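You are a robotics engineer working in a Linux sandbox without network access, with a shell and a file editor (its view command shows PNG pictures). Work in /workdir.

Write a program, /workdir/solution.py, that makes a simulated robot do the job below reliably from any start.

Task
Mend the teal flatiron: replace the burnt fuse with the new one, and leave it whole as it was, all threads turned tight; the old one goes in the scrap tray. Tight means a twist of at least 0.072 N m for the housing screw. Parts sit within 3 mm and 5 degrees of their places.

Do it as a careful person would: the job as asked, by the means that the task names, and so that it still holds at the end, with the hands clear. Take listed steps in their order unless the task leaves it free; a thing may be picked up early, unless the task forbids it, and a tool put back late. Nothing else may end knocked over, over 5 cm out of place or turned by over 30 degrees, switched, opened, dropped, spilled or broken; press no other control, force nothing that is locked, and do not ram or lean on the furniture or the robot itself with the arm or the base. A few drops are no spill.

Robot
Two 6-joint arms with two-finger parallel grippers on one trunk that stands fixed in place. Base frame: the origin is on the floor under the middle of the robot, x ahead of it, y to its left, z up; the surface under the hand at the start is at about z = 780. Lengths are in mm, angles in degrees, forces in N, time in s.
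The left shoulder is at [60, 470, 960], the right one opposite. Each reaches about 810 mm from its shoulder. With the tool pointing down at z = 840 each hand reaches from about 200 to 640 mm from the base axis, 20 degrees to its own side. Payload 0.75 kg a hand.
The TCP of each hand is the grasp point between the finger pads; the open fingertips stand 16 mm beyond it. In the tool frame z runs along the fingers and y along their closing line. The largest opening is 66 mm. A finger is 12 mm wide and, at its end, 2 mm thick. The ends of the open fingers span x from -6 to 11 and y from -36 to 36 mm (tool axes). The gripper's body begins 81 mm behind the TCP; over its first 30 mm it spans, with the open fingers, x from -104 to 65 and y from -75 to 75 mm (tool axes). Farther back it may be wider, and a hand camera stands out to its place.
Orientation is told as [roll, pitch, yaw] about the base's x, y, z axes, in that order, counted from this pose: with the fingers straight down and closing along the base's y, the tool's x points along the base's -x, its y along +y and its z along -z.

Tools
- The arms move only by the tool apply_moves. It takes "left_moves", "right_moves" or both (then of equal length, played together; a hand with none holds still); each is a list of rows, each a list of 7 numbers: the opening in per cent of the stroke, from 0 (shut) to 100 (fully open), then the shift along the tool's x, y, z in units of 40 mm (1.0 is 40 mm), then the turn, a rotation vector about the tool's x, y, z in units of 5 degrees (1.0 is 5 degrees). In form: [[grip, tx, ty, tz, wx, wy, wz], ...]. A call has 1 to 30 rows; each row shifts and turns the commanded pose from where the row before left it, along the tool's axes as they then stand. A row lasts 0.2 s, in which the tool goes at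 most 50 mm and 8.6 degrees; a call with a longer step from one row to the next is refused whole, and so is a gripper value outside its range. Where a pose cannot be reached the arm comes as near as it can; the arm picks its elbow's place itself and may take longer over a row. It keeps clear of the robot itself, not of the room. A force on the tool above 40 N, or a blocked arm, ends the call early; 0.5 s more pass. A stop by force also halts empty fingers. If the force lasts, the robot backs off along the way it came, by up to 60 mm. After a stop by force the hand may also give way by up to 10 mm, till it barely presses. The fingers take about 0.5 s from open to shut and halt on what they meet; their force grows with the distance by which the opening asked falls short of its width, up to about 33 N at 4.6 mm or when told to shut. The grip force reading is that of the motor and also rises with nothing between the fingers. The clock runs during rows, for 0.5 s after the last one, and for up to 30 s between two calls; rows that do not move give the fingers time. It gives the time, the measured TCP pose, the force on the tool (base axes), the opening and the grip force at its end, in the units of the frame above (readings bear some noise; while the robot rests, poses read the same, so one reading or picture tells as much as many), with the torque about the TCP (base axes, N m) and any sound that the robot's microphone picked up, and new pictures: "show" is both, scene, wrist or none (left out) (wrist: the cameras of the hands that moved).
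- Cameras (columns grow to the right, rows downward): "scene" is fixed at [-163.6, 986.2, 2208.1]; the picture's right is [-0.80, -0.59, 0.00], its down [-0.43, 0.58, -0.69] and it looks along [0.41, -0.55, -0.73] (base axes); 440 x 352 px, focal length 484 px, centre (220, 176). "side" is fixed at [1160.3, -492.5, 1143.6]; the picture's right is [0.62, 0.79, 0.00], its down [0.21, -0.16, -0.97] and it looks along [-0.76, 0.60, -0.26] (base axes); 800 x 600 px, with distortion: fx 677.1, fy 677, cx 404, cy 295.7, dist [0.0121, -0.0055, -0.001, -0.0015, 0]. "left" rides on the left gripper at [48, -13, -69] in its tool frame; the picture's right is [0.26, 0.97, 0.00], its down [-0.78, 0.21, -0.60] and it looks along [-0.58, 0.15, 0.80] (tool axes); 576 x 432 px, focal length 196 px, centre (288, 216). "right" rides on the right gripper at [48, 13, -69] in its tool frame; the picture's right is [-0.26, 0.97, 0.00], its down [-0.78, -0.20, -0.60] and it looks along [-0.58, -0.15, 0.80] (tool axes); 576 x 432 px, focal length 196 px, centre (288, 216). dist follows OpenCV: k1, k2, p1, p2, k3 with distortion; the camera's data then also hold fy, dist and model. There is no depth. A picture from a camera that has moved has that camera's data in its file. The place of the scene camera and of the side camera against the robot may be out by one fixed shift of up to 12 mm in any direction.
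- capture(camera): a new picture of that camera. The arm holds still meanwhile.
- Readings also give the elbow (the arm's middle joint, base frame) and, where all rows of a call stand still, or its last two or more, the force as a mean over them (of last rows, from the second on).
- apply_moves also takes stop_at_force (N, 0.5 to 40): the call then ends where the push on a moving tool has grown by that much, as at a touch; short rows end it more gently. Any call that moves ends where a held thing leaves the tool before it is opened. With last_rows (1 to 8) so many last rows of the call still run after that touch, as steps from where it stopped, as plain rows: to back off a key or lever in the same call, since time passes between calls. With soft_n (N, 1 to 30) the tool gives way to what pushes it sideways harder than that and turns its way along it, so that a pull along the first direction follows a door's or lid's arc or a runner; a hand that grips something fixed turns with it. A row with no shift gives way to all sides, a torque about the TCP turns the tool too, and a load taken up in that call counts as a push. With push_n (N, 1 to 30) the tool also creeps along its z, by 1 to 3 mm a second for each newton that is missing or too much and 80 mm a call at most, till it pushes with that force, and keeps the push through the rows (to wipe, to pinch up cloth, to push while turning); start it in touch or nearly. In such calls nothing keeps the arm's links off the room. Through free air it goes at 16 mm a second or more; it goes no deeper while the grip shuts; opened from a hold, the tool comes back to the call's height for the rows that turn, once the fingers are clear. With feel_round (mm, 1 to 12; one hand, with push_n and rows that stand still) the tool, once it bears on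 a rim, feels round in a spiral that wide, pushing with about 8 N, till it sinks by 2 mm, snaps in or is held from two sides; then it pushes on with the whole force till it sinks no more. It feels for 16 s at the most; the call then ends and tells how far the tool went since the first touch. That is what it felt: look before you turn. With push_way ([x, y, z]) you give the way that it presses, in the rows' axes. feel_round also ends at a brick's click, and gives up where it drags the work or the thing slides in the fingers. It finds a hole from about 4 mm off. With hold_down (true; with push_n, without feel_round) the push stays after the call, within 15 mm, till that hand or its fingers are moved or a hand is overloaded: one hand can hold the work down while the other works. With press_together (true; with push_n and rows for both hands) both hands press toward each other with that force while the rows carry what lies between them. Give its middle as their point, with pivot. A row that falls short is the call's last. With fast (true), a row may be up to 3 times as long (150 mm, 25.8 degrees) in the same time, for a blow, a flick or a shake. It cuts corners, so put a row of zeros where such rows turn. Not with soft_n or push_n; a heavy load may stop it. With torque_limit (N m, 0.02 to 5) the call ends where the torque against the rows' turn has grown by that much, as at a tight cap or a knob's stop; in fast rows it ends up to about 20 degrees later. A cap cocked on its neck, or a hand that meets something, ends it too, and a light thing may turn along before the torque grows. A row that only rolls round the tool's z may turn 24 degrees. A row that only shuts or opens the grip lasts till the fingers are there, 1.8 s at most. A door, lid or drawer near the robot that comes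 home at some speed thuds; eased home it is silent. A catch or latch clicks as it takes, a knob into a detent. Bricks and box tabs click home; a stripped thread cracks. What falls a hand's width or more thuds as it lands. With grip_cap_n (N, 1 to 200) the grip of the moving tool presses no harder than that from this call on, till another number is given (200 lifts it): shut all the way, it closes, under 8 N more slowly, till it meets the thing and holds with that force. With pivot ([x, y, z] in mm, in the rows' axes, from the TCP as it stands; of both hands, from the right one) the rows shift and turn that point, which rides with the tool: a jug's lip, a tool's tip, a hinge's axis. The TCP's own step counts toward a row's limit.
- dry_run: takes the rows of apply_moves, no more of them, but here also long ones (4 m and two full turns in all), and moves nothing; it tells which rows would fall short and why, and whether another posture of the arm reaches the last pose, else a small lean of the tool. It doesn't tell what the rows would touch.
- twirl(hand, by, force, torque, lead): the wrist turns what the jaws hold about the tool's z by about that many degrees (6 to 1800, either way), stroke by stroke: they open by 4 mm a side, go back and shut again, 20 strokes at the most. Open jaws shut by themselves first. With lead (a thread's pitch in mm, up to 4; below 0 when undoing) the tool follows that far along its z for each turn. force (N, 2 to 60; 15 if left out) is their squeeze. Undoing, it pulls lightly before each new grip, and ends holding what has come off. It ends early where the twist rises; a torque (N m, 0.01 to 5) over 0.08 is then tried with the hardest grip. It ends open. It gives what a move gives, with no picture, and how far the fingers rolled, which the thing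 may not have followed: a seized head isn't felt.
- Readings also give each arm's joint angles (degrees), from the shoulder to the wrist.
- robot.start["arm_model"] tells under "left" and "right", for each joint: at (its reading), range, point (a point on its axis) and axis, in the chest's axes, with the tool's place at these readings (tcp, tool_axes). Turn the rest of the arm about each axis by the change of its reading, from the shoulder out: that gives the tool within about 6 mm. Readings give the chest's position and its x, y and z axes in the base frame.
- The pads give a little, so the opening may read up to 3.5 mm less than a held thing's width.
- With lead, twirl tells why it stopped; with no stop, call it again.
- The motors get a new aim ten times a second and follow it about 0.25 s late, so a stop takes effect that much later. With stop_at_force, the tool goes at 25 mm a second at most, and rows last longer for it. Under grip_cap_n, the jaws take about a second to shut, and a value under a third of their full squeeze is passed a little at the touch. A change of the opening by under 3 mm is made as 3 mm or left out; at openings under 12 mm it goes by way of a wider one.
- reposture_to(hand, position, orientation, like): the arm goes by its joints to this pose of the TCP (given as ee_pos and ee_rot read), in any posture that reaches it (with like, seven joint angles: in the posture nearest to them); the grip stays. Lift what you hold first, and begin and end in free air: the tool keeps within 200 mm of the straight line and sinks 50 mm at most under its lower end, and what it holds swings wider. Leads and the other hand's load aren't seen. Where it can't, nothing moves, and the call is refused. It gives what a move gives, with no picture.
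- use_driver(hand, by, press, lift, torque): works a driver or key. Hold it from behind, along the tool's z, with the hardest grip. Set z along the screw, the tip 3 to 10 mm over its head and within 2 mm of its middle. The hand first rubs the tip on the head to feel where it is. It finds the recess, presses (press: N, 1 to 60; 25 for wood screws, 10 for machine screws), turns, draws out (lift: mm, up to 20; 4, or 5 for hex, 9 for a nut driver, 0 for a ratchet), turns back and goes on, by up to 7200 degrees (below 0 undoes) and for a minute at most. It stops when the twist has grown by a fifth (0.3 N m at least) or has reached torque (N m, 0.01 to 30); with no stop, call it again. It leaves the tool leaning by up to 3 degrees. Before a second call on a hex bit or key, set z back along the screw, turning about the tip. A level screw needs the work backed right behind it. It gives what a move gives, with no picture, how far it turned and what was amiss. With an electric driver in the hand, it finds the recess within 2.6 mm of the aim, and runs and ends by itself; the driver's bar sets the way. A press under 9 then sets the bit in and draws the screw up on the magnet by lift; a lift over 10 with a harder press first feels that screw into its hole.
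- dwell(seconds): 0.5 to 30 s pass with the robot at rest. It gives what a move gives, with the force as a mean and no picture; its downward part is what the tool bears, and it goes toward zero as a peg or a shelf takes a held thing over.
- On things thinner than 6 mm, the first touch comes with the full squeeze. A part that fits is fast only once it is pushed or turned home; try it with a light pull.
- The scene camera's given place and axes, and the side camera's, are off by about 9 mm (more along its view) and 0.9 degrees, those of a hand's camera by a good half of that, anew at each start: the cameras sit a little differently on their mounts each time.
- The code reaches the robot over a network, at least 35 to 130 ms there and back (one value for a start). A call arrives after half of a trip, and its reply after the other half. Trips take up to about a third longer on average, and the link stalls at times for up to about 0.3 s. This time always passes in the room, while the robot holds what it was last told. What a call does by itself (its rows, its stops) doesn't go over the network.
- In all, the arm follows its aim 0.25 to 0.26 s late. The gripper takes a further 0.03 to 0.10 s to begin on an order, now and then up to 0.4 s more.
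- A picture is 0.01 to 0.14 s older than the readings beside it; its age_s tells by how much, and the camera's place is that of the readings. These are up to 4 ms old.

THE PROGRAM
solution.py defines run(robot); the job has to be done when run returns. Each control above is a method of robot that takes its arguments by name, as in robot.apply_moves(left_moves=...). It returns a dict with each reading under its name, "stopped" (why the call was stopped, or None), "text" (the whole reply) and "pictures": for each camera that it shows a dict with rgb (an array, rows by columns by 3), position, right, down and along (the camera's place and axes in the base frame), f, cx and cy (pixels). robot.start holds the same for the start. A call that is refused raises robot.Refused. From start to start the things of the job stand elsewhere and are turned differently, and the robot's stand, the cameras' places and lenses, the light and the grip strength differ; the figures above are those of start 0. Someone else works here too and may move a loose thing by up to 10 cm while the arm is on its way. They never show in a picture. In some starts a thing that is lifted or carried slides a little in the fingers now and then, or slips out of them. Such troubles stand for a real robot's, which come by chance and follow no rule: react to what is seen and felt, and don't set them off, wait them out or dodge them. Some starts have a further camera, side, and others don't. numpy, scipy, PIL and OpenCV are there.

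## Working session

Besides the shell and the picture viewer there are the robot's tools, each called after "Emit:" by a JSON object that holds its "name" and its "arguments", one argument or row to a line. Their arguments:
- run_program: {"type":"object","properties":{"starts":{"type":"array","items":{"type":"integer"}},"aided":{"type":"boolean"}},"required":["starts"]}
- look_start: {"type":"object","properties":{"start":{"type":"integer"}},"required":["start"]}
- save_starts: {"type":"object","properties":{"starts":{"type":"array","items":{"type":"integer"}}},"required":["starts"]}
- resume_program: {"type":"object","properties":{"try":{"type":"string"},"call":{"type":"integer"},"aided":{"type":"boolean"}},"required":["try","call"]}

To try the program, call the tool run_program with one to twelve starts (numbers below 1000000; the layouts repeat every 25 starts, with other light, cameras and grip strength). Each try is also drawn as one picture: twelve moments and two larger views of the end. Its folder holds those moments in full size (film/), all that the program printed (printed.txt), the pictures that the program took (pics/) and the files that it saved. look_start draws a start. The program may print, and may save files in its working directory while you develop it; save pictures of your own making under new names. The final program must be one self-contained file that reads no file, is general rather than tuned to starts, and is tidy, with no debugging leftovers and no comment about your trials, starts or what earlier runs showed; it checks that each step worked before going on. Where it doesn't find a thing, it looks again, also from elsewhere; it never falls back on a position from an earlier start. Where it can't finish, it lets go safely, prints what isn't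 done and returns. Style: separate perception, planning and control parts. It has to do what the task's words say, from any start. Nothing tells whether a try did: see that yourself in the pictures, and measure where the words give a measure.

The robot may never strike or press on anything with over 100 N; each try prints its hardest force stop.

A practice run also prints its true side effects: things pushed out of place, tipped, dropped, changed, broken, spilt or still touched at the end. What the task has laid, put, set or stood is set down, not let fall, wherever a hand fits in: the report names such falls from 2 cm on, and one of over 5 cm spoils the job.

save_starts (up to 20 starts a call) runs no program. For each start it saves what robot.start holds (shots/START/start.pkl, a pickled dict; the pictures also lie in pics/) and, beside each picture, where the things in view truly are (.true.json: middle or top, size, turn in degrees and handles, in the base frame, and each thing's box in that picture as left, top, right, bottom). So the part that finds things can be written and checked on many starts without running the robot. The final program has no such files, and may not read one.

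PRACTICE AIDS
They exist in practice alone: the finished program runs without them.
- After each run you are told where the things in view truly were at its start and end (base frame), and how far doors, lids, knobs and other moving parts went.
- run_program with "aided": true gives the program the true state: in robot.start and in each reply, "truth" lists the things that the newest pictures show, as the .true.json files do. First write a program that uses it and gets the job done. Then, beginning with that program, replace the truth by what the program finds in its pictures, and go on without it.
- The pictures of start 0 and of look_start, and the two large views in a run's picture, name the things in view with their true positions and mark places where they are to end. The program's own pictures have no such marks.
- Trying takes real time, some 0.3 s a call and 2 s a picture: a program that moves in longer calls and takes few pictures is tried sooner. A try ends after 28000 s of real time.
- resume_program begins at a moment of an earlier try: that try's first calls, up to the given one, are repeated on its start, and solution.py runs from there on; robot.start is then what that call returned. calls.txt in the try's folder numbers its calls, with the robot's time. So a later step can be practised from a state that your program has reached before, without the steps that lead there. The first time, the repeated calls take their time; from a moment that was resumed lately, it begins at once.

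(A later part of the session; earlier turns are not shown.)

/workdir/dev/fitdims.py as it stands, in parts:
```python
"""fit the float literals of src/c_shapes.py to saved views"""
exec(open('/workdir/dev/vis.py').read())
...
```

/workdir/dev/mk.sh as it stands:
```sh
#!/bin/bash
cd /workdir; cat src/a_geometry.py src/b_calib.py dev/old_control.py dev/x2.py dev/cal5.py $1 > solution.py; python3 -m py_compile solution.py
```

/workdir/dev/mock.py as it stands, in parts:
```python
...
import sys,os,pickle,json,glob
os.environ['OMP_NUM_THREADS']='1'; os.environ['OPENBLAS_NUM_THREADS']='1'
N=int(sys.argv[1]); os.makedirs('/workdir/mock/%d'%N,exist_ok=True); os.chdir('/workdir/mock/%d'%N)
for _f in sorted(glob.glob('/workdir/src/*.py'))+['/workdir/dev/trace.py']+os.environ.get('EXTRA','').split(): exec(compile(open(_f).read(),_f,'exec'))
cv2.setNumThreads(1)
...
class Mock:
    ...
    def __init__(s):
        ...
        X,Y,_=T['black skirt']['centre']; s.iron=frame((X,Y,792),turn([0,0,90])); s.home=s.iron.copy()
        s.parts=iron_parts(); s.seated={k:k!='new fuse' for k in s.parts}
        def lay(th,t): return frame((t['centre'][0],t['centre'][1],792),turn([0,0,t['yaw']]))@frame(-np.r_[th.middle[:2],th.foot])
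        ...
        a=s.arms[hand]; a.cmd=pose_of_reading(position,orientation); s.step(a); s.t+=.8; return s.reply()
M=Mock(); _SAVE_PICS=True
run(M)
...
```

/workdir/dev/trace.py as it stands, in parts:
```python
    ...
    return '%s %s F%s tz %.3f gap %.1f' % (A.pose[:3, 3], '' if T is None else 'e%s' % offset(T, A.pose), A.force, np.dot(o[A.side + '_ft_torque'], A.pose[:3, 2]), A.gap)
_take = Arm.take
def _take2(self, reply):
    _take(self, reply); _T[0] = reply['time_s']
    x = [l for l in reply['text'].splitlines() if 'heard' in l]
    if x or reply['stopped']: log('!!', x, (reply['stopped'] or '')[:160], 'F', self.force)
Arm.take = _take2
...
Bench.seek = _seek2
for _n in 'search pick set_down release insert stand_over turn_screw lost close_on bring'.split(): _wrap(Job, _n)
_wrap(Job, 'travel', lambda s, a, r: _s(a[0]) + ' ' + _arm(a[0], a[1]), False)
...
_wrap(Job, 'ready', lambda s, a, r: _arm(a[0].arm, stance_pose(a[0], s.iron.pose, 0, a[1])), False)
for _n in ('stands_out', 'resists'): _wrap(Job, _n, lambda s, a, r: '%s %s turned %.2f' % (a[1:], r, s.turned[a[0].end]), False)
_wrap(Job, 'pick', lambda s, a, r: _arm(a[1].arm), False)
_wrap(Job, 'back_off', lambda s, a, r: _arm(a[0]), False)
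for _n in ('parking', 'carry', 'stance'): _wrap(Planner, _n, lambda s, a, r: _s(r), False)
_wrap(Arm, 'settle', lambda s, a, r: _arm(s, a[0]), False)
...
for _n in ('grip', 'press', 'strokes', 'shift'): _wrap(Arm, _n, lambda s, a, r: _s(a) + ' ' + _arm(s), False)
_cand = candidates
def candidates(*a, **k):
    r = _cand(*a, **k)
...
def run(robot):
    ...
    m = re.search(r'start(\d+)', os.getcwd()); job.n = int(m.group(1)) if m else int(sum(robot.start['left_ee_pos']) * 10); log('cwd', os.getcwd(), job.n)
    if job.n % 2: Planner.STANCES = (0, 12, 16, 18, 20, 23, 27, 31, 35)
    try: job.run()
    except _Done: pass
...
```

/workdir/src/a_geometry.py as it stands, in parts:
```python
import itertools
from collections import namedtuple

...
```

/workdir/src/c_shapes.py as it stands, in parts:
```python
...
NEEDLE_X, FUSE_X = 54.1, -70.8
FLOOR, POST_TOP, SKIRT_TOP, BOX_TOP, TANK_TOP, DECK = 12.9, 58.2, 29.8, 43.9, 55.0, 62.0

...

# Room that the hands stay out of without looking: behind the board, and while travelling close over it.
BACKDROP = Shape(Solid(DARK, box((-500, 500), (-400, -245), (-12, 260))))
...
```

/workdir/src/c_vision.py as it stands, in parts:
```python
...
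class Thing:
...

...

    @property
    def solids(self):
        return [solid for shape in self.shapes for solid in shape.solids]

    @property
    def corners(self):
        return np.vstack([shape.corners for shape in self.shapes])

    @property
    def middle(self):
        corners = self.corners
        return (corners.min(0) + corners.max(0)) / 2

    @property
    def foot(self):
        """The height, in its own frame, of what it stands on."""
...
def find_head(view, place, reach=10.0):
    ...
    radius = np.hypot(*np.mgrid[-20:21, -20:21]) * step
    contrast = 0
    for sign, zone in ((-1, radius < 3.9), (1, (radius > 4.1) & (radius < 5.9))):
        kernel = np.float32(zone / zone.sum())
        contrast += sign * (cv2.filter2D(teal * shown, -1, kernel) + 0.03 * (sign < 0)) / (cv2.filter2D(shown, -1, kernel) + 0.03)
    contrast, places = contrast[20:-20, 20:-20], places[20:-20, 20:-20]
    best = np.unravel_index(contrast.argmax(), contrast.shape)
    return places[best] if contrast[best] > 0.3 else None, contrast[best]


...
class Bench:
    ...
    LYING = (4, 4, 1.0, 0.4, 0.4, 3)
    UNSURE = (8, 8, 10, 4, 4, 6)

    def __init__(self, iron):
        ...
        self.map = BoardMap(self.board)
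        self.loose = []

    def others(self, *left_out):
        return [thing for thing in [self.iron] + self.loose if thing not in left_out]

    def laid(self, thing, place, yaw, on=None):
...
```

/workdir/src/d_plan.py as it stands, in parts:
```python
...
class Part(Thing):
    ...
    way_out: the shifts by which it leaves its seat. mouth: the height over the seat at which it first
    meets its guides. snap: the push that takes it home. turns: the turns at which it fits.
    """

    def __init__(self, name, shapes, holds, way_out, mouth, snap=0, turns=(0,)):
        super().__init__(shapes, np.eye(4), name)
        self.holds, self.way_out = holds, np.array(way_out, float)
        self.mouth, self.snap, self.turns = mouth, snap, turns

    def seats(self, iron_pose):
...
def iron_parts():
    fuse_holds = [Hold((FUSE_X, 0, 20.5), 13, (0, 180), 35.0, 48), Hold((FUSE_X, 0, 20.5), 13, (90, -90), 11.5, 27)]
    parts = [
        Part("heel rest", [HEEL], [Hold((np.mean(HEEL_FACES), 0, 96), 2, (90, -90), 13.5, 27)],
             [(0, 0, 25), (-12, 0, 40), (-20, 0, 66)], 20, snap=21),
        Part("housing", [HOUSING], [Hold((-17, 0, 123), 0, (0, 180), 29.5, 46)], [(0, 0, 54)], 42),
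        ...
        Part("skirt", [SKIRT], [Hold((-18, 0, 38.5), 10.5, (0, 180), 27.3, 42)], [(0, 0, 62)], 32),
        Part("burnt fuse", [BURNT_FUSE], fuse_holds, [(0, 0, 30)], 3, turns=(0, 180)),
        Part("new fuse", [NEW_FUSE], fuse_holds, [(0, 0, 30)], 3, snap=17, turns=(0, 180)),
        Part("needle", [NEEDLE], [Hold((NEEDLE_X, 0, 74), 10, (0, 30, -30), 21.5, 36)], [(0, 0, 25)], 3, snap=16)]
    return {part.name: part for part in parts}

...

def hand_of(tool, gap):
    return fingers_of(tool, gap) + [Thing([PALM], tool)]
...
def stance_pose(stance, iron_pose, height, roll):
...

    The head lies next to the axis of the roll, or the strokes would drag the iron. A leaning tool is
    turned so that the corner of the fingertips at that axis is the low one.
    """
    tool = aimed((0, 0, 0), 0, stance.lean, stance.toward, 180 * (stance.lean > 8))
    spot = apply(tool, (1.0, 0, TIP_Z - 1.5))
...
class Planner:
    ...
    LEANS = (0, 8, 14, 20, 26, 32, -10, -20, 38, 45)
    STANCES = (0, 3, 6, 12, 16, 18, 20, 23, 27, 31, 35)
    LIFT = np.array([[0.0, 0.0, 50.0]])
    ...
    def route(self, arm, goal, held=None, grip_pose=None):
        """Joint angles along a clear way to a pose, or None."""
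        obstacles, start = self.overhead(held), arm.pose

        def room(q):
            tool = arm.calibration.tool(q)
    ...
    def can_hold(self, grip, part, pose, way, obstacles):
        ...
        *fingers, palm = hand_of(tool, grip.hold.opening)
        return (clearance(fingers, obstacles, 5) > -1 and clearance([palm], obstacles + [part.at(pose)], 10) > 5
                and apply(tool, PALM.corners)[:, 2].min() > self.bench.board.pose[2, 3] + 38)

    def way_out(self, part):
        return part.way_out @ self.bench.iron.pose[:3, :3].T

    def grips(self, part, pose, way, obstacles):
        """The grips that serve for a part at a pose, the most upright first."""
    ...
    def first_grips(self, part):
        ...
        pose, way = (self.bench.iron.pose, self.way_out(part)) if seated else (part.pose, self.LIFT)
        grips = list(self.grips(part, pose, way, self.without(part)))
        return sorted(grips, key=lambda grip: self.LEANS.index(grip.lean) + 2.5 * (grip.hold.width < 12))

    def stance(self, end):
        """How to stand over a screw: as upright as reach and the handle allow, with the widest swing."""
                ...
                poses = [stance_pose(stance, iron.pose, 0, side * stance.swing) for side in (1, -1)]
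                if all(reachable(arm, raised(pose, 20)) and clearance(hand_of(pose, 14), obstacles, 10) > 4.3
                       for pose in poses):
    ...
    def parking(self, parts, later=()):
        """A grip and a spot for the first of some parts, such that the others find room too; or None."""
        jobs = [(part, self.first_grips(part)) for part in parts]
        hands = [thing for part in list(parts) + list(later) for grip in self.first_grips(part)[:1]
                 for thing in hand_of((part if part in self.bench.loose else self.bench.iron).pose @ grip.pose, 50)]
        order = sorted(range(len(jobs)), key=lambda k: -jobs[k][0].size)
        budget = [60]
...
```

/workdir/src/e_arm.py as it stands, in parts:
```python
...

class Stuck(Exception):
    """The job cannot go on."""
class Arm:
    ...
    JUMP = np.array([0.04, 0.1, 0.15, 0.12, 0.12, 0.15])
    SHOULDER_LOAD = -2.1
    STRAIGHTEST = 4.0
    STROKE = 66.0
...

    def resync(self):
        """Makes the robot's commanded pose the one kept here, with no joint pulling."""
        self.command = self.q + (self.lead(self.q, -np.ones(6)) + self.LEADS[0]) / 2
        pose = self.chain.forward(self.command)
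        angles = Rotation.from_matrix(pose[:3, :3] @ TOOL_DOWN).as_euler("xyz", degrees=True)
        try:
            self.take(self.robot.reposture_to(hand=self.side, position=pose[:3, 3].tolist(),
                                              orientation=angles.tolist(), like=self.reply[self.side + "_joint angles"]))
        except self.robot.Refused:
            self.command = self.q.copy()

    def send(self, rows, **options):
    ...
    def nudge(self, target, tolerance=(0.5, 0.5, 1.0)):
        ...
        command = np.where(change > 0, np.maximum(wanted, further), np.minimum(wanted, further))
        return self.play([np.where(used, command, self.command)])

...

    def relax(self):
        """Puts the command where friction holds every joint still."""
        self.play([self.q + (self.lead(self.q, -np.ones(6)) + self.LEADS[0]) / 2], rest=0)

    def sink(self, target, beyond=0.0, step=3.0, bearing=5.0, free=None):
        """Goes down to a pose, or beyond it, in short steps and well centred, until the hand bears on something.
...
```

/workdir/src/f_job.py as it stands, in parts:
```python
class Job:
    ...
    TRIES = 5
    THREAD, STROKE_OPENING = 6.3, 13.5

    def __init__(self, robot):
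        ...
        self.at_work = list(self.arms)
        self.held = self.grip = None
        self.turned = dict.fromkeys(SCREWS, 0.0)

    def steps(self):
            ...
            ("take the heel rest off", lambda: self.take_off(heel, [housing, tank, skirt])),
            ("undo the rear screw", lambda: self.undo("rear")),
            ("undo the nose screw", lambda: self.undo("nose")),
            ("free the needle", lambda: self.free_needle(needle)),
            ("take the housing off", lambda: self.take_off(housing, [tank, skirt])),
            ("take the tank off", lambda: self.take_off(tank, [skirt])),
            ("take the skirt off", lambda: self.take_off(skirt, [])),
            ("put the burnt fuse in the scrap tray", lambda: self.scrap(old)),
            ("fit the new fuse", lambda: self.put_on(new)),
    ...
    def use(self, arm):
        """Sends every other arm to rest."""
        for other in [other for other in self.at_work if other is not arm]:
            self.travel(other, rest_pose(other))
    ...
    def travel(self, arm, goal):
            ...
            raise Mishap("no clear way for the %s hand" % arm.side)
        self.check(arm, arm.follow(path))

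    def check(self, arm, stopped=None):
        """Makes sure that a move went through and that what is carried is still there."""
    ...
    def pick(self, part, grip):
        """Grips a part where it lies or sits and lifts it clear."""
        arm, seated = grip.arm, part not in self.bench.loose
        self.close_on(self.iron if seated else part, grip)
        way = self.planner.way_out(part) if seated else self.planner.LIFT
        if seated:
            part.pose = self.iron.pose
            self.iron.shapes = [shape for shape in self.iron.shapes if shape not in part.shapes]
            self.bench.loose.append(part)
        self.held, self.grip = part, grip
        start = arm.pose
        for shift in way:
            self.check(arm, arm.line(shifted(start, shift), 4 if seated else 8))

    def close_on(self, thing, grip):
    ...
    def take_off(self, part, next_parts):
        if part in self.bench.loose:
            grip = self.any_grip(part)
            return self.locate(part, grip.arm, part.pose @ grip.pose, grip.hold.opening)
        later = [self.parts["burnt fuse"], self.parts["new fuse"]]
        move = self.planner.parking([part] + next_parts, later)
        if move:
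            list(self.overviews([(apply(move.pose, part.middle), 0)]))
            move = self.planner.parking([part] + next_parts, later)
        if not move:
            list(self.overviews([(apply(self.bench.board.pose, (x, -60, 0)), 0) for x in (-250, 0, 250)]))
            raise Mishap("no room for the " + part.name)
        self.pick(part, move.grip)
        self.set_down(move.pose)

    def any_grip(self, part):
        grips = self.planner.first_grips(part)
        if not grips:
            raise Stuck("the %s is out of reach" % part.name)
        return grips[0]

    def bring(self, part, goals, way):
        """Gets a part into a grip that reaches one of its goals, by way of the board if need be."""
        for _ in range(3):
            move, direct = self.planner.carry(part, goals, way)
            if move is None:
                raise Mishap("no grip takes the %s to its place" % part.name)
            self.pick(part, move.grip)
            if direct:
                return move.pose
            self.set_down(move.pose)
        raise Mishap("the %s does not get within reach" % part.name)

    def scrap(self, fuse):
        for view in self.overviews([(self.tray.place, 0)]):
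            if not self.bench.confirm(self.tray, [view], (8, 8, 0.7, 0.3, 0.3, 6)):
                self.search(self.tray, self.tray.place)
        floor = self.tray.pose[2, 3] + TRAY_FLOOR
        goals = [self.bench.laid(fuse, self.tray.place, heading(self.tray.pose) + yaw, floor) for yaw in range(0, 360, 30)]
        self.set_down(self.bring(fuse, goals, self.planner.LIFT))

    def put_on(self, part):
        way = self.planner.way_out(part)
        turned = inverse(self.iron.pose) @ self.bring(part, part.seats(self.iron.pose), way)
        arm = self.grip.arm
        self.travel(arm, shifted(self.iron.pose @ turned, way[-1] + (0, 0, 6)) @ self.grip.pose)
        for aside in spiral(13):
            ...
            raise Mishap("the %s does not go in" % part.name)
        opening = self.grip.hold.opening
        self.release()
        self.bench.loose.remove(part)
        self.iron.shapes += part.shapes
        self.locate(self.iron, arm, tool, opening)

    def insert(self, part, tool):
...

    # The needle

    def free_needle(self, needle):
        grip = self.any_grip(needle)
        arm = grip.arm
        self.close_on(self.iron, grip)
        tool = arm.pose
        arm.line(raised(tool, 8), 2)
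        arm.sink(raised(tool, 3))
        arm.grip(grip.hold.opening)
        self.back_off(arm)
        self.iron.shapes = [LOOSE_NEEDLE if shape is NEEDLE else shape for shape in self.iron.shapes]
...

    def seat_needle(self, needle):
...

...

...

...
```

View /workdir/v/m.png

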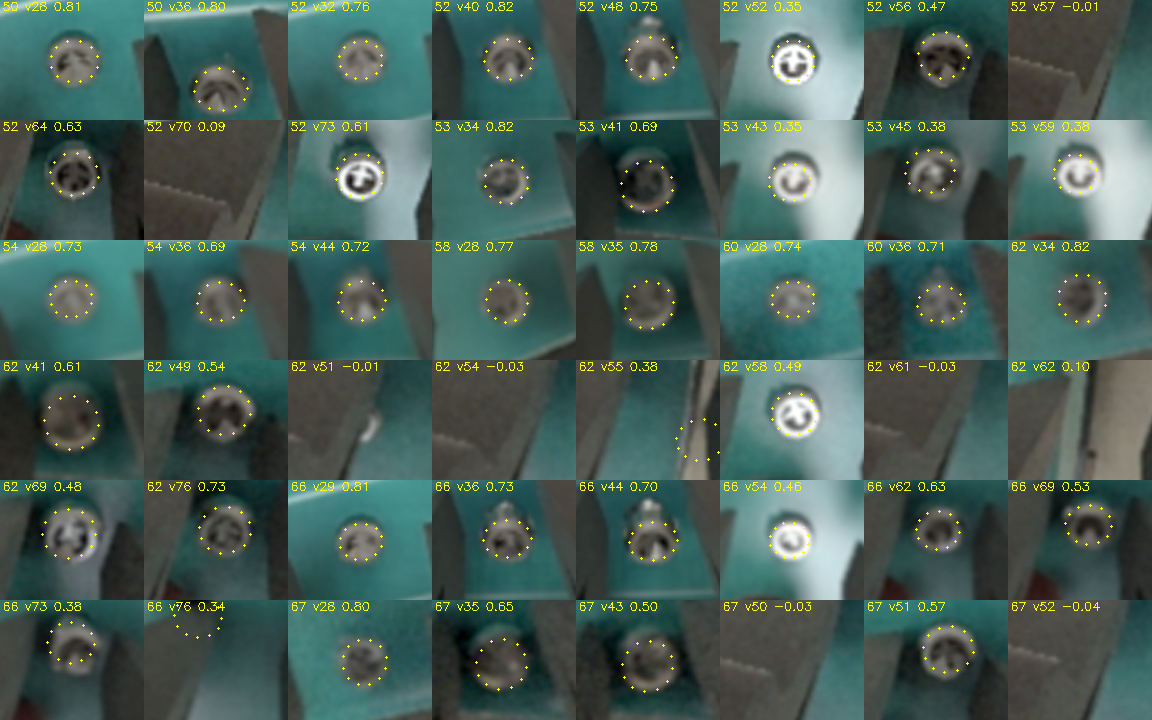

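```bash
cd /workdir && python3 - <<'E'
def edit(p,*pairs):
    s=open(p).read()
    for a,b in pairs:
        assert s.count(a)==1,(p,a[:60],s.count(a)); s=s.replace(a,b)
    open(p,'w').write(s)
edit('src/c_vision.py',
('''    contrast = 0
    for sign, zone in ((-1, radius < 3.9), (1, (radius > 4.1) & (radius < 5.9))):
        kernel = np.float32(zone / zone.sum())
        contrast += sign * (cv2.filter2D(teal * shown, -1, kernel) + 0.03 * (sign < 0)) / (cv2.filter2D(shown, -1, kernel) + 0.03)
    contrast, places = contrast[20:-20, 20:-20], places[20:-20, 20:-20]
    best = np.unravel_index(contrast.argmax(), contrast.shape)
    return places[best] if contrast[best] > 0.3 else None, contrast[best]
''','''
    def mean(zone, if_hidden):
        kernel = np.float32(zone / zone.sum())
        return (cv2.filter2D(teal * shown, -1, kernel) + 0.03 * if_hidden) / (cv2.filter2D(shown, -1, kernel) + 0.03)

    contrast = (mean((radius > 4.1) & (radius < 5.9), 0) - mean(radius < 3.9, 1))[20:-20, 20:-20]
    best = np.unravel_index(contrast.argmax(), contrast.shape)
    return places[20:-20, 20:-20][best] if contrast[best] > 0.4 else None
'''),
('''        self.loose = []

    def others(self, *left_out):
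        return [thing for thing in [self.iron] + self.loose if thing not in left_out]
''','''        self.loose, self.hands = [], []

    def others(self, *left_out):
        return [thing for thing in [self.iron] + self.loose + self.hands if thing not in left_out]
'''))
edit('src/c_shapes.py',
('''# Room that the hands stay out of without looking''','''# Room that one hand leaves round the other.
OTHER_HAND = Shape(Solid(DARK, box((-12, 19), 12, (20,)), box((-44, 44), 45, (-60,))),
                   Solid(DARK, box((-122, 83), 98, (-56, -230))))

# Room that the hands stay out of without looking'''),
('''DECK = 12.9, 58.2, 29.8, 43.9, 55.0, 62.0''','''DECK, HANDLE_TOP = 12.9, 58.2, 29.8, 43.9, 55.0, 62.0, 133.3'''))
edit('src/d_plan.py',
('''    meets its guides. snap: the push that takes it home. turns: the turns at which it fits.
    """

    def __init__(self, name, shapes, holds, way_out, mouth, snap=0, turns=(0,)):
        super().__init__(shapes, np.eye(4), name)
        self.holds, self.way_out = holds, np.array(way_out, float)
        self.mouth, self.snap, self.turns = mouth, snap, turns
''','''    meets its guides. snap: the push that takes it home. turns: the turns at which it fits. anchors: spots
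    at which the other hand may hold the iron down while the part is pulled out.
    """

    def __init__(self, name, shapes, holds, way_out, mouth, snap=0, turns=(0,), anchors=()):
        super().__init__(shapes, np.eye(4), name)
        self.holds, self.way_out = holds, np.array(way_out, float)
        self.mouth, self.snap, self.turns, self.anchors = mouth, snap, turns, anchors
'''),
('''    parts = [
        Part("heel rest"''','''    handle = [(x, 0, HANDLE_TOP) for x in (-65, -45, -25, -5)]
    floor = [(-30, 0, FLOOR), (-10, 0, FLOOR), (-132, 21, 19.7)]
    parts = [
        Part("heel rest"'''),
('''(-20, 0, 66)], 20, snap=21),''','''(-20, 0, 66)], 20, snap=21, anchors=handle),'''),
('''[(0, 0, 30)], 3, turns=(0, 180)),''','''[(0, 0, 30)], 3, turns=(0, 180), anchors=floor),'''),
('''        Part("needle", [NEEDLE], [Hold((NEEDLE_X, 0, 74), 10, (0, 30, -30), 21.5, 36)], [(0, 0, 25)], 3, snap=16)]
''','''        Part("needle", [NEEDLE], [Hold((NEEDLE_X, 0, 74), 10, (0, 30, -30), 21.5, 36)], [(0, 0, 25)], 3, snap=16,
             anchors=handle)]
'''),
('''def hand_of(tool, gap):''','''def touching(tool, point):
    """The tool, turned as it is, with the lowest corner of its shut fingertips on a point."""
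    tips = apply(tool, TIP_CORNERS)
    return shifted(tool, point - tips[tips[:, 2].argmin()])


def hand_of(tool, gap):'''),
('''    The head lies next to the axis of the roll, or the strokes would drag the iron. A leaning tool is
    turned so that the corner of the fingertips at that axis is the low one.
    """
    tool = aimed((0, 0, 0), 0, stance.lean, stance.toward, 180 * (stance.lean > 8))''','''    The head lies next to the axis of the roll, or the strokes would drag the iron. The tool leans so that
    the corner of the fingertips at that axis is the low one.
    """
    tool = aimed((0, 0, 0), 0, stance.lean, stance.toward, 180)'''),
('''STANCES = (0, 3, 6, 12, 16, 18, 20, 23, 27, 31, 35)''','''STANCES = (16, 18, 20, 23, 26, 29, 32, 35, 38)'''),
('''        obstacles, start = self.overhead(held), arm.pose
''','''        obstacles, start = self.overhead(held), arm.pose
        obstacles += [Thing([OTHER_HAND], other.pose) for other in self.arms if other is not arm]
'''),
('''    def stance(self, end):''','''    def steady(self, part, grip):
        """The other arm and a pose in which it holds the iron down while a part is pulled out by a grip; or None."""
        iron, best = self.bench.iron, None
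        arm = next(arm for arm in self.arms if arm is not grip.arm)
        busy = [thing for shift in [(0, 0, 0), (0, 0, 80), *self.way_out(part)]
                for thing in hand_of(shifted(iron.pose @ grip.pose, shift), grip.hold.opening)]
        for spot, lean, aside, roll in itertools.product(part.anchors, (25, 40, 52, 62), (0, 30, -30, 60, -60), (0, 180)):
            point = apply(iron.pose, spot)
            tool = touching(aimed(point, 0, lean, bearing(arm, point) + aside, roll), point)
            if (reachable(arm, tool, 588) and reachable(arm, raised(tool, 45)) and self.over_board(tool)
                    and clearance(hand_of(raised(tool, 8), 0), self.obstacles(), 10) > 7
                    and clearance([Thing([PALM], tool)], self.obstacles(), 20) > 15):
                room = clearance([Thing([OTHER_HAND], tool)], busy, 30)
                worth = room - 0.2 * lean - 0.05 * abs(aside) - 0.1 * abs(spot[0] - grip.hold.touch[0])
                if room > 6 and (best is None or worth > best[0]):
                    best = worth, arm, tool
        return best and best[1:]

    def stance(self, end):'''),
('''        return (clearance(fingers, obstacles, 5) > -1 and clearance([palm], obstacles + [part.at(pose)], 10) > 5
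                and apply(tool, PALM.corners)[:, 2].min() > self.bench.board.pose[2, 3] + 38)
''','''        return (clearance(fingers, obstacles, 5) > -1 and clearance([palm], obstacles + [part.at(pose)], 10) > 5
                and self.over_board(tool))

    def over_board(self, tool):
        """Whether the hand's body stays above whatever may lie on the board."""
        return apply(tool, PALM.corners)[:, 2].min() > self.bench.board.pose[2, 3] + 38
'''),
('''        grips = list(self.grips(part, pose, way, self.without(part)))
        return sorted(grips, key=lambda grip: self.LEANS.index(grip.lean) + 2.5 * (grip.hold.width < 12))
''','''        anchors = [apply(pose, spot) for spot in part.anchors if seated]

        def in_the_way(grip):
            """Whether the other hand would have to cross this one to hold the iron down."""
            toward = grip.arm.chain.shoulder - apply(pose, part.middle)
            return anchors and all((spot - apply(pose, part.middle))[:2] @ toward[:2] > 0 for spot in anchors)

        return sorted(self.grips(part, pose, way, self.without(part)),
                      key=lambda grip: self.awkwardness(grip) + 20 * bool(in_the_way(grip)))

    def awkwardness(self, grip):
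        return self.LEANS.index(grip.lean) + 2.5 * (grip.hold.width < 12)
'''),
('''                        key=lambda grip: self.LEANS.index(grip.lean) + 2.5 * (grip.hold.width < 12))
        spots''','''                        key=self.awkwardness)
        spots'''),
('''                if all(reachable(arm, raised(pose, 20)) and''','''                if all(reachable(arm, raised(pose, 15), 590) and'''),
('''        jobs = [(part, self.first_grips(part)) for part in parts]
''','''        jobs = [(part, self.first_grips(part)) for part in parts]
        if not jobs[0][1]:
            return None
'''))
edit('src/e_arm.py',
('''    SHOULDER_LOAD = -2.1
''','''    MOST_PULL = np.array([1.2, 3.0, 2.5, 1.5, 2.2, 2.2])
    SHOULDER_LOAD = -2.1
'''),
('''    def resync(self):
        """Makes the robot's commanded pose the one kept here, with no joint pulling."""
        self.command = self.q + (self.lead(self.q, -np.ones(6)) + self.LEADS[0]) / 2
        pose = self.chain.forward(self.command)
        angles = Rotation.from_matrix(pose[:3, :3] @ TOOL_DOWN).as_euler("xyz", degrees=True)
        try:
            self.take(self.robot.reposture_to(hand=self.side, position=pose[:3, 3].tolist(),
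                                              orientation=angles.tolist(), like=self.reply[self.side + "_joint angles"]))
        except self.robot.Refused:
            self.command = self.q.copy()
''','''    @property
    def idle(self):
        """The command at which friction holds every joint still."""
        return self.q + (self.lead(self.q, -np.ones(6)) + self.LEADS[0]) / 2

    def resync(self):
        """Makes the robot's commanded pose the one kept here, with no joint pulling."""
        command = self.idle
        pose = self.chain.forward(command)
        angles = Rotation.from_matrix(pose[:3, :3] @ TOOL_DOWN).as_euler("xyz", degrees=True)
        with contextlib.suppress(self.robot.Refused):
            self.take(self.robot.reposture_to(hand=self.side, position=pose[:3, 3].tolist(),
                                              orientation=angles.tolist(), like=self.reply[self.side + "_joint angles"]))
            self.command = command
'''),
('''        return self.play([np.where(used, command, self.command)])''','''        command = np.where(used, command, self.command)
        return self.play([np.clip(command, self.idle - self.MOST_PULL, self.idle + self.MOST_PULL)])'''),
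('''    def relax(self):
        """Puts the command where friction holds every joint still."""
        self.play([self.q + (self.lead(self.q, -np.ones(6)) + self.LEADS[0]) / 2], rest=0)

''',''))
edit('src/a_geometry.py',('import itertools\n','import contextlib\nimport itertools\n'))
s=open('src/f_job.py').read()
a=s.index('    # The needle'); b=s.index('def spiral(')
s=s[:a]+'''    # The needle

    def free_needle(self, needle):
        """Pulls the needle out of its catch and leaves it in the housing."""
        grip = self.any_grip(needle)
        arm = grip.arm
        with self.steadied(needle, grip):
            self.close_on(self.iron, grip)
            tool = arm.pose
            self.check(arm, arm.line(raised(tool, 12), 3))
            free = arm.force[2] > -self.HEAVY and arm.gap > grip.hold.width - 4
            arm.sink(raised(tool, 3 * free), step=5)
            arm.grip(grip.hold.opening)
            self.back_off(arm)
        if not free:
            raise Mishap("the needle does not come free")
        self.iron.shapes = [LOOSE_NEEDLE if shape is NEEDLE else shape for shape in self.iron.shapes]
        self.parts["housing"].shapes = [HOUSING, LOOSE_NEEDLE]

    def seat_needle(self, needle):
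        self.iron.shapes = [NEEDLE if shape is LOOSE_NEEDLE else shape for shape in self.iron.shapes]
        grip = self.any_grip(needle)
        arm = grip.arm
        self.locate(self.iron, arm, self.iron.pose @ grip.pose, 20)
        top = apply(self.iron.pose, (NEEDLE_X, 0, NEEDLE.high[2]))
        tool = frame(top, (self.iron.pose @ grip.pose)[:3, :3]) @ frame((-PAD_X, 0, -TIP_Z))
        arm.opening = 6.0
        self.check(arm, arm.line(raised(tool, 14), 10))
        arm.settle(raised(tool, 14), (0.8, 0.8, 3))
        arm.sounds = ""
        height, _ = arm.sink(tool, beyond=4.0)
        for force in (needle.snap, needle.snap + 6, needle.snap + 12):
            if height < 6 and "snap" not in arm.sounds:
                arm.press(force)
        arm.shift((0, 0, 15), 0)
        arm.resync()
        self.back_off(arm, 30)
        if "snap" not in arm.sounds:
            raise Mishap("the needle does not snap home")

    # The screws

    def stand_over(self, end):
        stance = self.planner.stance(end)
        if stance is None:
            raise Stuck("the %s screw is out of reach" % end)
        arm = stance.arm
        self.iron.shapes = [shape for shape in self.iron.shapes if shape is not HEADS[end]]
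        self.locate(self.iron, arm, stance_pose(stance, self.iron.pose, 0, 0), 22)
        for height in (24, 14):
            self.check(arm, arm.line(stance_pose(stance, self.iron.pose, height, 0), 12))
        arm.grip(self.STROKE_OPENING + 2, 1)
        self.sight_screw(stance)
        return stance

    def sight_screw(self, stance):
        """Corrects the iron's pose from a view of a screw's head."""
        view = self.look(stance.arm)
        known = self.bench.confirm(self.iron, [view], Bench.CLOSE)
        height = DECK + 1.6 + self.PITCH * np.clip(self.out[stance.end], 0, self.THREAD)
        place = apply(self.iron.pose, (SCREWS[stance.end], 0, height))
        found = find_head(view, place)
        if found is not None:
            self.iron.pose = shifted(self.iron.pose, found - place)
        elif not known:
            self.back_off(stance.arm, 25)
            raise Mishap("the %s screw is not where it was" % stance.end)

    def astray(self, stance, roll):
        """Whether the fingers stand too far from a screw's middle for a good grip."""
        error = offset(stance.arm.pose, stance_pose(stance, self.iron.pose, 0, roll))
        return np.linalg.norm(error[:2]) > 1.7 or np.linalg.norm(error[3:]) > 2.5

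    def ready(self, stance, roll, bearing):
        """Brings the open fingers round the screw's head and lets them bear on the deck."""
        arm, tool = stance.arm, stance_pose(stance, self.iron.pose, 0, roll)
        for _ in range(4):
            height = arm.pose[2, 3] - tool[2, 3]
            if height > 4 or self.astray(stance, roll):
                over = raised(tool, max(height, 4))
                arm.resync()
                self.check(arm, arm.line(over))
                arm.settle(over, (0.7, 0.7, 2.5), 4)
            height, bears = arm.sink(tool, beyond=6, step=2.5, bearing=bearing, free=0.0)
            if height > 3.3:
                break
            if bears and not self.astray(stance, roll):
                return
        self.back_off(arm, 25)
        raise Mishap("the fingers do not get round the %s screw" % stance.end)

    def turn_screw(self, stance, goal, hard=False):
        """Strokes until a screw must be so many turns out, at the least that it follows the fingers."""
        arm, end, misses = stance.arm, stance.end, 0
        sense = np.sign(self.out[end] - goal)
        swing, bearing = (12 * sense, 5) if hard else (stance.swing * sense, 3)
        arm.roll(swing - turn_of(inverse(stance_pose(stance, self.iron.pose, 0, 0)) @ arm.pose)[2], rest=0)
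        while sense * (self.out[end] - goal) > 0:
            self.ready(stance, swing, bearing)
            for _ in range(4):
                stopped = arm.strokes(3, 2 * swing, self.STROKE_OPENING)
                if stopped or not 6 < arm.gap < 10:
                    misses += 1
                    break
                self.out[end] -= 6 * swing / 360 * 0.8 * np.cos(np.radians(stance.lean)) ** 2
                if sense * (self.out[end] - goal) <= 0 or self.astray(stance, swing):
                    break
            if stopped:
                arm.resync()
            arm.grip(self.STROKE_OPENING, 1)
            self.sight_screw(stance)
            if misses > 6:
                self.back_off(arm, 25)
                raise Mishap("the fingers do not get the %s screw" % end)

    def stands_out(self, stance, height):
        """Feels, from a touch on the deck, whether a screw's head reaches to a height over it."""
        arm = stance.arm
        tool = stance_pose(stance, self.iron.pose, 0, 0)
        over = raised(tool, arm.pose[2, 3] - tool[2, 3] + height)
        self.check(arm, arm.line(over))
        arm.settle(over, (0.8, 0.8, 0.6))
        arm.grip(0, 3)
        there = arm.gap > 4
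        arm.grip(self.STROKE_OPENING)
        return there

    def undo(self, end):
        free = self.THREAD + self.SPARE_TURNS
        if self.out[end] >= free:
            return
        stance = self.stand_over(end)
        if self.out[end] < 1:
            self.turn_screw(stance, self.out[end] + 0.25, hard=True)
        self.turn_screw(stance, free)
        out = self.stands_out(stance, 5.5)
        self.back_off(stance.arm, 25)
        if not out:
            self.out[end] = 0.0
            raise Mishap("the %s screw has not come out" % end)

    def do_up(self, end):
        self.out[end] = np.clip(self.out[end], 0, self.THREAD)
        stance = self.stand_over(end)
        self.turn_screw(stance, -self.SPARE_TURNS)
        self.turn_screw(stance, self.out[end] - 0.4, hard=True)
        out = self.stands_out(stance, 4.5)
        self.back_off(stance.arm, 25)
        if out:
            self.out[end] = self.THREAD
            raise Mishap("the %s screw has not gone in" % end)
        self.iron.shapes.append(HEADS[end])


'''+s[b:]
open('src/f_job.py','w').write(s)
edit('src/f_job.py',
('''    THREAD, STROKE_OPENING = 6.3, 13.5
''','''    THREAD, PITCH, SPARE_TURNS = 6.25, 0.8, 0.7
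    STROKE_OPENING = 13.5
    HEAVY = 8.5
'''),
('''        self.held = self.grip = None
        self.turned = dict.fromkeys(SCREWS, 0.0)
''','''        self.held = self.grip = self.helper = None
        self.out = dict.fromkeys(SCREWS, 0.0)
'''),
('''            ("undo the rear screw", lambda: self.undo("rear")),
            ("undo the nose screw", lambda: self.undo("nose")),
            ("free the needle", lambda: self.free_needle(needle)),
            ("take the housing off", lambda: self.take_off(housing, [tank, skirt])),
''','''            ("free the needle", lambda: self.free_needle(needle)),
            ("undo the nose screw", lambda: self.undo("nose")),
            ("undo the rear screw", lambda: self.undo("rear")),
            ("take the housing off", lambda: self.open_up(housing, [tank, skirt])),
'''),
('''        for other in [other for other in self.at_work if other is not arm]:''','''        for other in [other for other in self.at_work if other not in (arm, self.helper)]:'''),
('''        """Sends every other arm to rest."""''','''        """Sends the other arm to rest, unless it holds the iron."""'''),
('''        self.check(arm, arm.follow(path))
''','''        self.check(arm, arm.follow(path))
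        arm.resync()
'''),
('''        arm, seated = grip.arm, part not in self.bench.loose
        self.close_on(self.iron if seated else part, grip)
        way = self.planner.way_out(part) if seated else self.planner.LIFT
        if seated:
            part.pose = self.iron.pose
            self.iron.shapes = [shape for shape in self.iron.shapes if shape not in part.shapes]
            self.bench.loose.append(part)
        self.held, self.grip = part, grip
        start = arm.pose
        for shift in way:
            self.check(arm, arm.line(shifted(start, shift), 4 if seated else 8))
''','''        if part in self.bench.loose:
            self.close_on(part, grip)
            self.held, self.grip = part, grip
            return self.back_off(grip.arm, self.planner.LIFT[0, 2])
        with self.steadied(part, grip):
            self.close_on(self.iron, grip)
            self.draw_out(part, grip)

    @contextlib.contextmanager
    def steadied(self, part, grip):
        """Has the other hand hold the iron down meanwhile, if the part sits in a catch."""
        plan = self.planner.steady(part, grip)
        if plan is None:
            yield
            return
        arm, tool = plan
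        tool = inverse(self.iron.pose) @ tool
        self.locate(self.iron, arm, self.iron.pose @ tool, 20)
        tool, arm.opening = self.iron.pose @ tool, 0.0
        try:
            self.check(arm, arm.line(raised(tool, 30)))
            self.check(arm, arm.line(raised(tool, 10), 6))
            height, bears = arm.sink(tool, beyond=7, step=4, bearing=8, free=0.0)
            if not bears or abs(height) > 5:
                raise Mishap("the %s hand does not get to hold the iron" % arm.side)
            self.helper, self.bench.hands = arm, [Thing([OTHER_HAND], arm.pose)]
            yield
        finally:
            self.helper, self.bench.hands = None, []
            self.back_off(arm)
            self.use(grip.arm)

    def draw_out(self, part, grip):
        """Lifts a gripped part out of the iron; puts it back if the iron hangs on it."""
        arm, start = grip.arm, grip.arm.pose
        part.pose = self.iron.pose
        self.iron.shapes = [shape for shape in self.iron.shapes if shape not in part.shapes]
        self.bench.loose.append(part)
        self.held, self.grip = part, grip
        self.check(arm, arm.line(raised(start, 20), 3))
        caught = arm.force[2] < -self.HEAVY
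        if HOUSING in part.shapes:
            self.weigh_up()
            caught = caught or np.linalg.norm(offset(grip.pose, self.grip.pose)[3:]) > 4
        if caught:
            arm.sink(start, step=5)
            self.leave_in_seat()
            raise Mishap("the %s does not come free" % part.name)
        for shift in self.planner.way_out(part):
            self.check(arm, arm.line(shifted(start, shift), 5))

    def leave_in_seat(self):
        part = self.held
        self.release()
        self.bench.loose.remove(part)
        self.iron.shapes += part.shapes

    def recheck(self, arm, thing):
        if not self.bench.confirm(thing, [self.look(arm)], Bench.CLOSE):
            self.back_off(arm, 25)
            raise Mishap("the %s is not where it was" % thing.name)
'''),
('''        opening = self.grip.hold.opening
        self.release()
        self.bench.loose.remove(part)
        self.iron.shapes += part.shapes
        self.locate(self.iron, arm, tool, opening)
''','''        self.leave_in_seat()
        self.locate(self.iron, arm, tool, self.grip.hold.opening)
'''),
('''    def put_on(self, part):
''','''    def put_on(self, part):
        if part not in self.bench.loose:
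            grip = self.any_grip(part)
            return self.locate(self.iron, grip.arm, self.iron.pose @ grip.pose, grip.hold.opening)
'''),
('''    def any_grip(self, part):''','''    def open_up(self, housing, next_parts):
        """Takes the housing off; if that fails while it is on the iron, the screws get some more turns."""
        for end in SCREWS:
            self.undo(end)
        try:
            self.take_off(housing, next_parts)
        except Caught:
            self.out = dict.fromkeys(SCREWS, self.THREAD - 1.5)
            raise

    def any_grip(self, part):'''),
('''raise Mishap("the %s does not come free" % part.name)''','''raise Caught("the %s does not come free" % part.name)'''),
('''"""Takes the housing off; if that fails while it is on the iron, the screws get some more turns."""''','''"""Takes the housing off; if a screw still holds it, both get some more turns."""'''))
edit('src/e_arm.py',('''class Stuck(Exception):''','''class Caught(Mishap):
    """A part does not come out of the iron."""


class Stuck(Exception):'''))
edit('src/c_vision.py',('''    UNSURE = (8''','''    CLOSE = (2, 2, 1.0, 0.4, 0.4, 1.5)
    UNSURE = (8'''))
edit('dev/trace.py',
("    if job.n % 2: Planner.STANCES = (0, 12, 16, 18, 20, 23, 27, 31, 35)\n",""),
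("s.turned[a[0].end]","s.out[a[0].end]"),
("'search pick set_down release insert stand_over turn_screw lost close_on bring'","'search pick set_down release insert stand_over turn_screw lost close_on bring draw_out'"),
("for _n in ('parking', 'carry', 'stance')","for _n in ('parking', 'carry', 'stance', 'steady')"),
("""    if x or reply['stopped']: log(""","""    for l in reply['text'].splitlines():
        key = re.sub(r'[-0-9., \\[\\]]+', '#', l)[:60]; _SEEN[key] = _SEEN.get(key, 0) + 1
        if not re.match(r'(time_s|left_|right_|chest|truth|heard)', l) and _SEEN[key] < 6: log('TEXT', l[:260])
    if x or reply['stopped']: log("""),
("_take = Arm.take\n","_take = Arm.take; _SEEN = {}\n"),
("_cand = candidates\n","""_fh = find_head
def find_head(view, place, *a):
    r = _fh(view, place, *a); log('head', r if r is None else (r - place)[:2], 'in tool', r if r is None else apply(inverse(view.tool), r)); return r
_resync = Arm.resync
def _resync2(self):
    q, c, p = self.q.copy(), self.command.copy(), self.pose; _resync(self); d = offset(p, self.pose)
    if np.abs(d).max() > 1.5 or np.abs(c - self.idle).max() > 2.5 or (c == self.command).all(): log('resync', self.side, 'lead was', c - q, 'moved', d, 'REFUSED' * bool((c == self.command).all()))
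Arm.resync = _resync2
_wrap(Job, 'weigh_up', lambda s, a, r: '%s F%s' % (offset(s._g0, s.grip.pose), s.grip.arm.force), False); _wu = Job.weigh_up
def _wu2(self): self._g0 = self.grip.pose; return _wu(self)
Job.weigh_up = _wu2
_cand = candidates
"""))
E
cat > dev/plans.py <<'E'
"""planner only: python3 dev/plans.py starts... -> v/plans.png"""
import sys,os
os.environ['OMP_NUM_THREADS']='1'; os.environ['OPENBLAS_NUM_THREADS']='1'
starts=[int(a) for a in sys.argv[1:]]; src=open('/workdir/dev/mock.py').read().split('M=Mock()')[0]; ims=[]
for n in starts:
    sys.argv=['',str(n)]; exec(src); M=Mock(); J=_J[0]=Job(_Counted(M)); B=J.bench; Pn=J.planner; t0=time.time()
    J.iron.pose=B.board.pose=M.iron.copy(); J.tray.pose=M.tray.pose; heel,housing,tank,skirt,old,new,needle=J.parts.values(); new.pose=M.parts['new fuse'].pose
    B.loose=[J.tray,new]; B.map.bare[:]=True; B.map.bare[[0,-1]]=B.map.bare[:,[0,-1]]=True
    for t in [J.iron,*B.loose,*M.extra]: B.map.bare&=~B.map.covered(t,6)
    out=[]; seq=[heel,housing,tank,skirt]; G=lambda g:'%s%d%s'%(g.arm.side[0].upper(),g.lean,'s' if g.hold.width<12 else '')
    V=lambda arm,T,o:'' if Pn.vantage(arm,J.iron,T,o) is not None else '!VANT'
    def H(part,g):
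        if not part.anchors or part in B.loose: return V(g.arm,(part if part in B.loose else J.iron).pose@g.pose,g.hold.opening)
        p=Pn.steady(part,g)
        if not p: return '(NOHOLD)'
        o='(x%.0f l%.0f%s)'%(apply(inverse(J.iron.pose)@p[1],(0,0,TIP_Z))[0],np.degrees(np.arccos(-p[1][2,2])),V(p[0],p[1],20))
        B.hands=[Thing([OTHER_HAND],p[1])]; o+=V(g.arm,J.iron.pose@g.pose,g.hold.opening); B.hands=[]; return o
    def off(part): part.pose=J.iron.pose; J.iron.shapes=[s for s in J.iron.shapes if s not in part.shapes]; B.loose.append(part)
    for k,part in enumerate(seq):
        if k==1:
            g=Pn.first_grips(needle); out.append('needle '+(G(g[0])+H(needle,g[0]) if g else 'NONE'))
            J.iron.shapes=[LOOSE_NEEDLE if s is NEEDLE else s for s in J.iron.shapes if s not in HEADS.values()]; housing.shapes=[HOUSING,LOOSE_NEEDLE]
            for e in SCREWS: s=Pn.stance(e); out.append(e+' '+(s and '%s l%d t%d s%.0f%s'%(s.arm.side[0].upper(),s.lean,s.toward,s.swing,V(s.arm,stance_pose(s,J.iron.pose,0,0),22)) or 'NONE'))
        m=Pn.parking(seq[k:],[old,new])
        if not m: out.append(part.name+' NONE'); break
        out.append(part.name[:4]+' '+G(m.grip)+H(part,m.grip)); off(part); part.pose=m.pose
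    else:
        floor=J.tray.pose[2,3]+TRAY_FLOOR
        for part,goals,way in((old,[B.laid(old,J.tray.place,heading(J.tray.pose)+y,floor) for y in range(0,360,30)],Pn.LIFT),(new,new.seats(J.iron.pose),Pn.way_out(new))):
            o=part.name[:3]
            for _ in range(3):
                m,direct=Pn.carry(part,goals,way)
                if not m: o+=' NONE'; break
                o+=' '+G(m.grip)+H(part,m.grip)
                if part not in B.loose: off(part)
                if not(direct and part is new): part.pose=m.pose
                if direct: break
            out.append(o)
    print(n,M.iron[:2,3].astype(int),' | '.join(out),'%.0fs'%(time.time()-t0),flush=True)
    im=np.full((150,300,3),255,np.uint8)
    for t in [B.board,*B.others(),*M.extra]:
        c=apply(inverse(M.iron)@t.pose,t.corners)[:,:2]; h=cv2.convexHull(np.int32(np.c_[150-c[:,0]/3,100+c[:,1]/3])); col=t.solids[0].colour[::-1]; cv2.fillPoly(im,[h],col)
    cv2.putText(im,'%d %s'%(n,M.iron[:2,3].astype(int)),(5,14),0,.45,(0,0,0)); ims.append(im)
ims+=[ims[0]*0]*(-len(ims)%4); cv2.imwrite('/workdir/v/plans%d.png'%starts[0],np.vstack([np.hstack(ims[i:i+4]) for i in range(0,len(ims),4)]))
E
(timeout 500 python3 dev/plans.py 0 1 2 3 4 5 8 > /tmp/p1 2>&1 &  timeout 500 python3 dev/plans.py 10 12 16 17 22 23 > /tmp/p2 2>&1; wait); cat /tmp/p1 /tmp/p2
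```

```text
0 [455  33] heel R0(x-6 l52) | needle L0(NOHOLD) | rear R l16 t180 s22 | nose L l16 t0 s22 | hous L20 | tank L14 | skir L14 | bur R0(NOHOLD) | new R0 7s
1 [405 -17] heel R0(x-6 l52) | needle L0(NOHOLD) | rear R l16 t180 s22 | nose L l16 t0 s22 | hous L20 | tank L8 | skir L14 | bur R0(NOHOLD) | new R14 12s
2 [355 -17] heel R0(x-6 l52) | needle L0(NOHOLD) | rear R l16 t180 s22 | nose L l16 t0 s22 | hous L14 | tank L0 | skir L8 | bur R0(NOHOLD) | new R0 12s
3 [455  84] heel R0(x-6 l62) | needle L0(NOHOLD) | rear R l16 t180 s22 | nose L l16 t0 s22 | hous L8 | tank L0 | skir L0 | bur R14(NOHOLD) | new L20 6s
4 [405  33] heel R0(x-6 l52) | needle L0(NOHOLD) | rear R l16 t180 s22 | nose L l16 t0 s22 | hous L8 | tank L8 | skir L0 | bur R0(NOHOLD) | new R20 7s
5 [355 133] heel R0(x-6 l52) | needle L0(NOHOLD) | rear R l16 t180 s22 | nose L l16 t0 s22 | hous L0 | tank L0 | skir L0 | bur R8(NOHOLD) | new L14 7s
8 [505 133] heel R32(x-6 l52) | needle L0(NOHOLD) | rear R l29 t168 s18 | nose L l16 t0 s22 | hous L8 | tank L0 | skir L0 | bur NONE | new L8 10s
10 [355  33] heel R0(x-6 l52) | needle L0(NOHOLD) | rear R l16 t180 s22 | nose L l16 t0 s22 | hous L0 | tank L0 | skir L0 | bur R0(NOHOLD) | new R0 8s
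12 [405 133] heel R8(x-6 l62) | needle L0(NOHOLD) | rear R l16 t180 s22 | nose L l16 t0 s22 | hous L0 | tank L0 | skir L0 | bur R20(NOHOLD) | new L0 8s
16 [405  83] heel R26(x-6 l62) | needle L0(NOHOLD) | rear R l16 t180 s22 | nose L l16 t0 s22 | hous L0 | tank L0 | skir L0 | bur R8(NOHOLD) | new R8 10s
17 [455 133] heel R20(x-6 l52) | needle L0(NOHOLD) | rear R l20 t180 s22 | nose L l16 t0 s22 | hous L0 | tank L0 | skir L0 | bur R32(NOHOLD) | new R32 6s
22 [505 183] heel L26(NOHOLD) | needle L0(NOHOLD) | rear R l35 t140 s16!VANT | nose L l16 t0 s22 | hous L0 | tank L0 | skir L0 | bur L32s(NOHOLD) R20 | new L0 9s
23 [355  84] heel R0(x-6 l52) | needle L0(x-64 l62) | rear R l16 t180 s22 | nose L l16 t0 s22 | hous L0 | tank L0 | skir L0 | bur R0(NOHOLD) | new L14 8s
```

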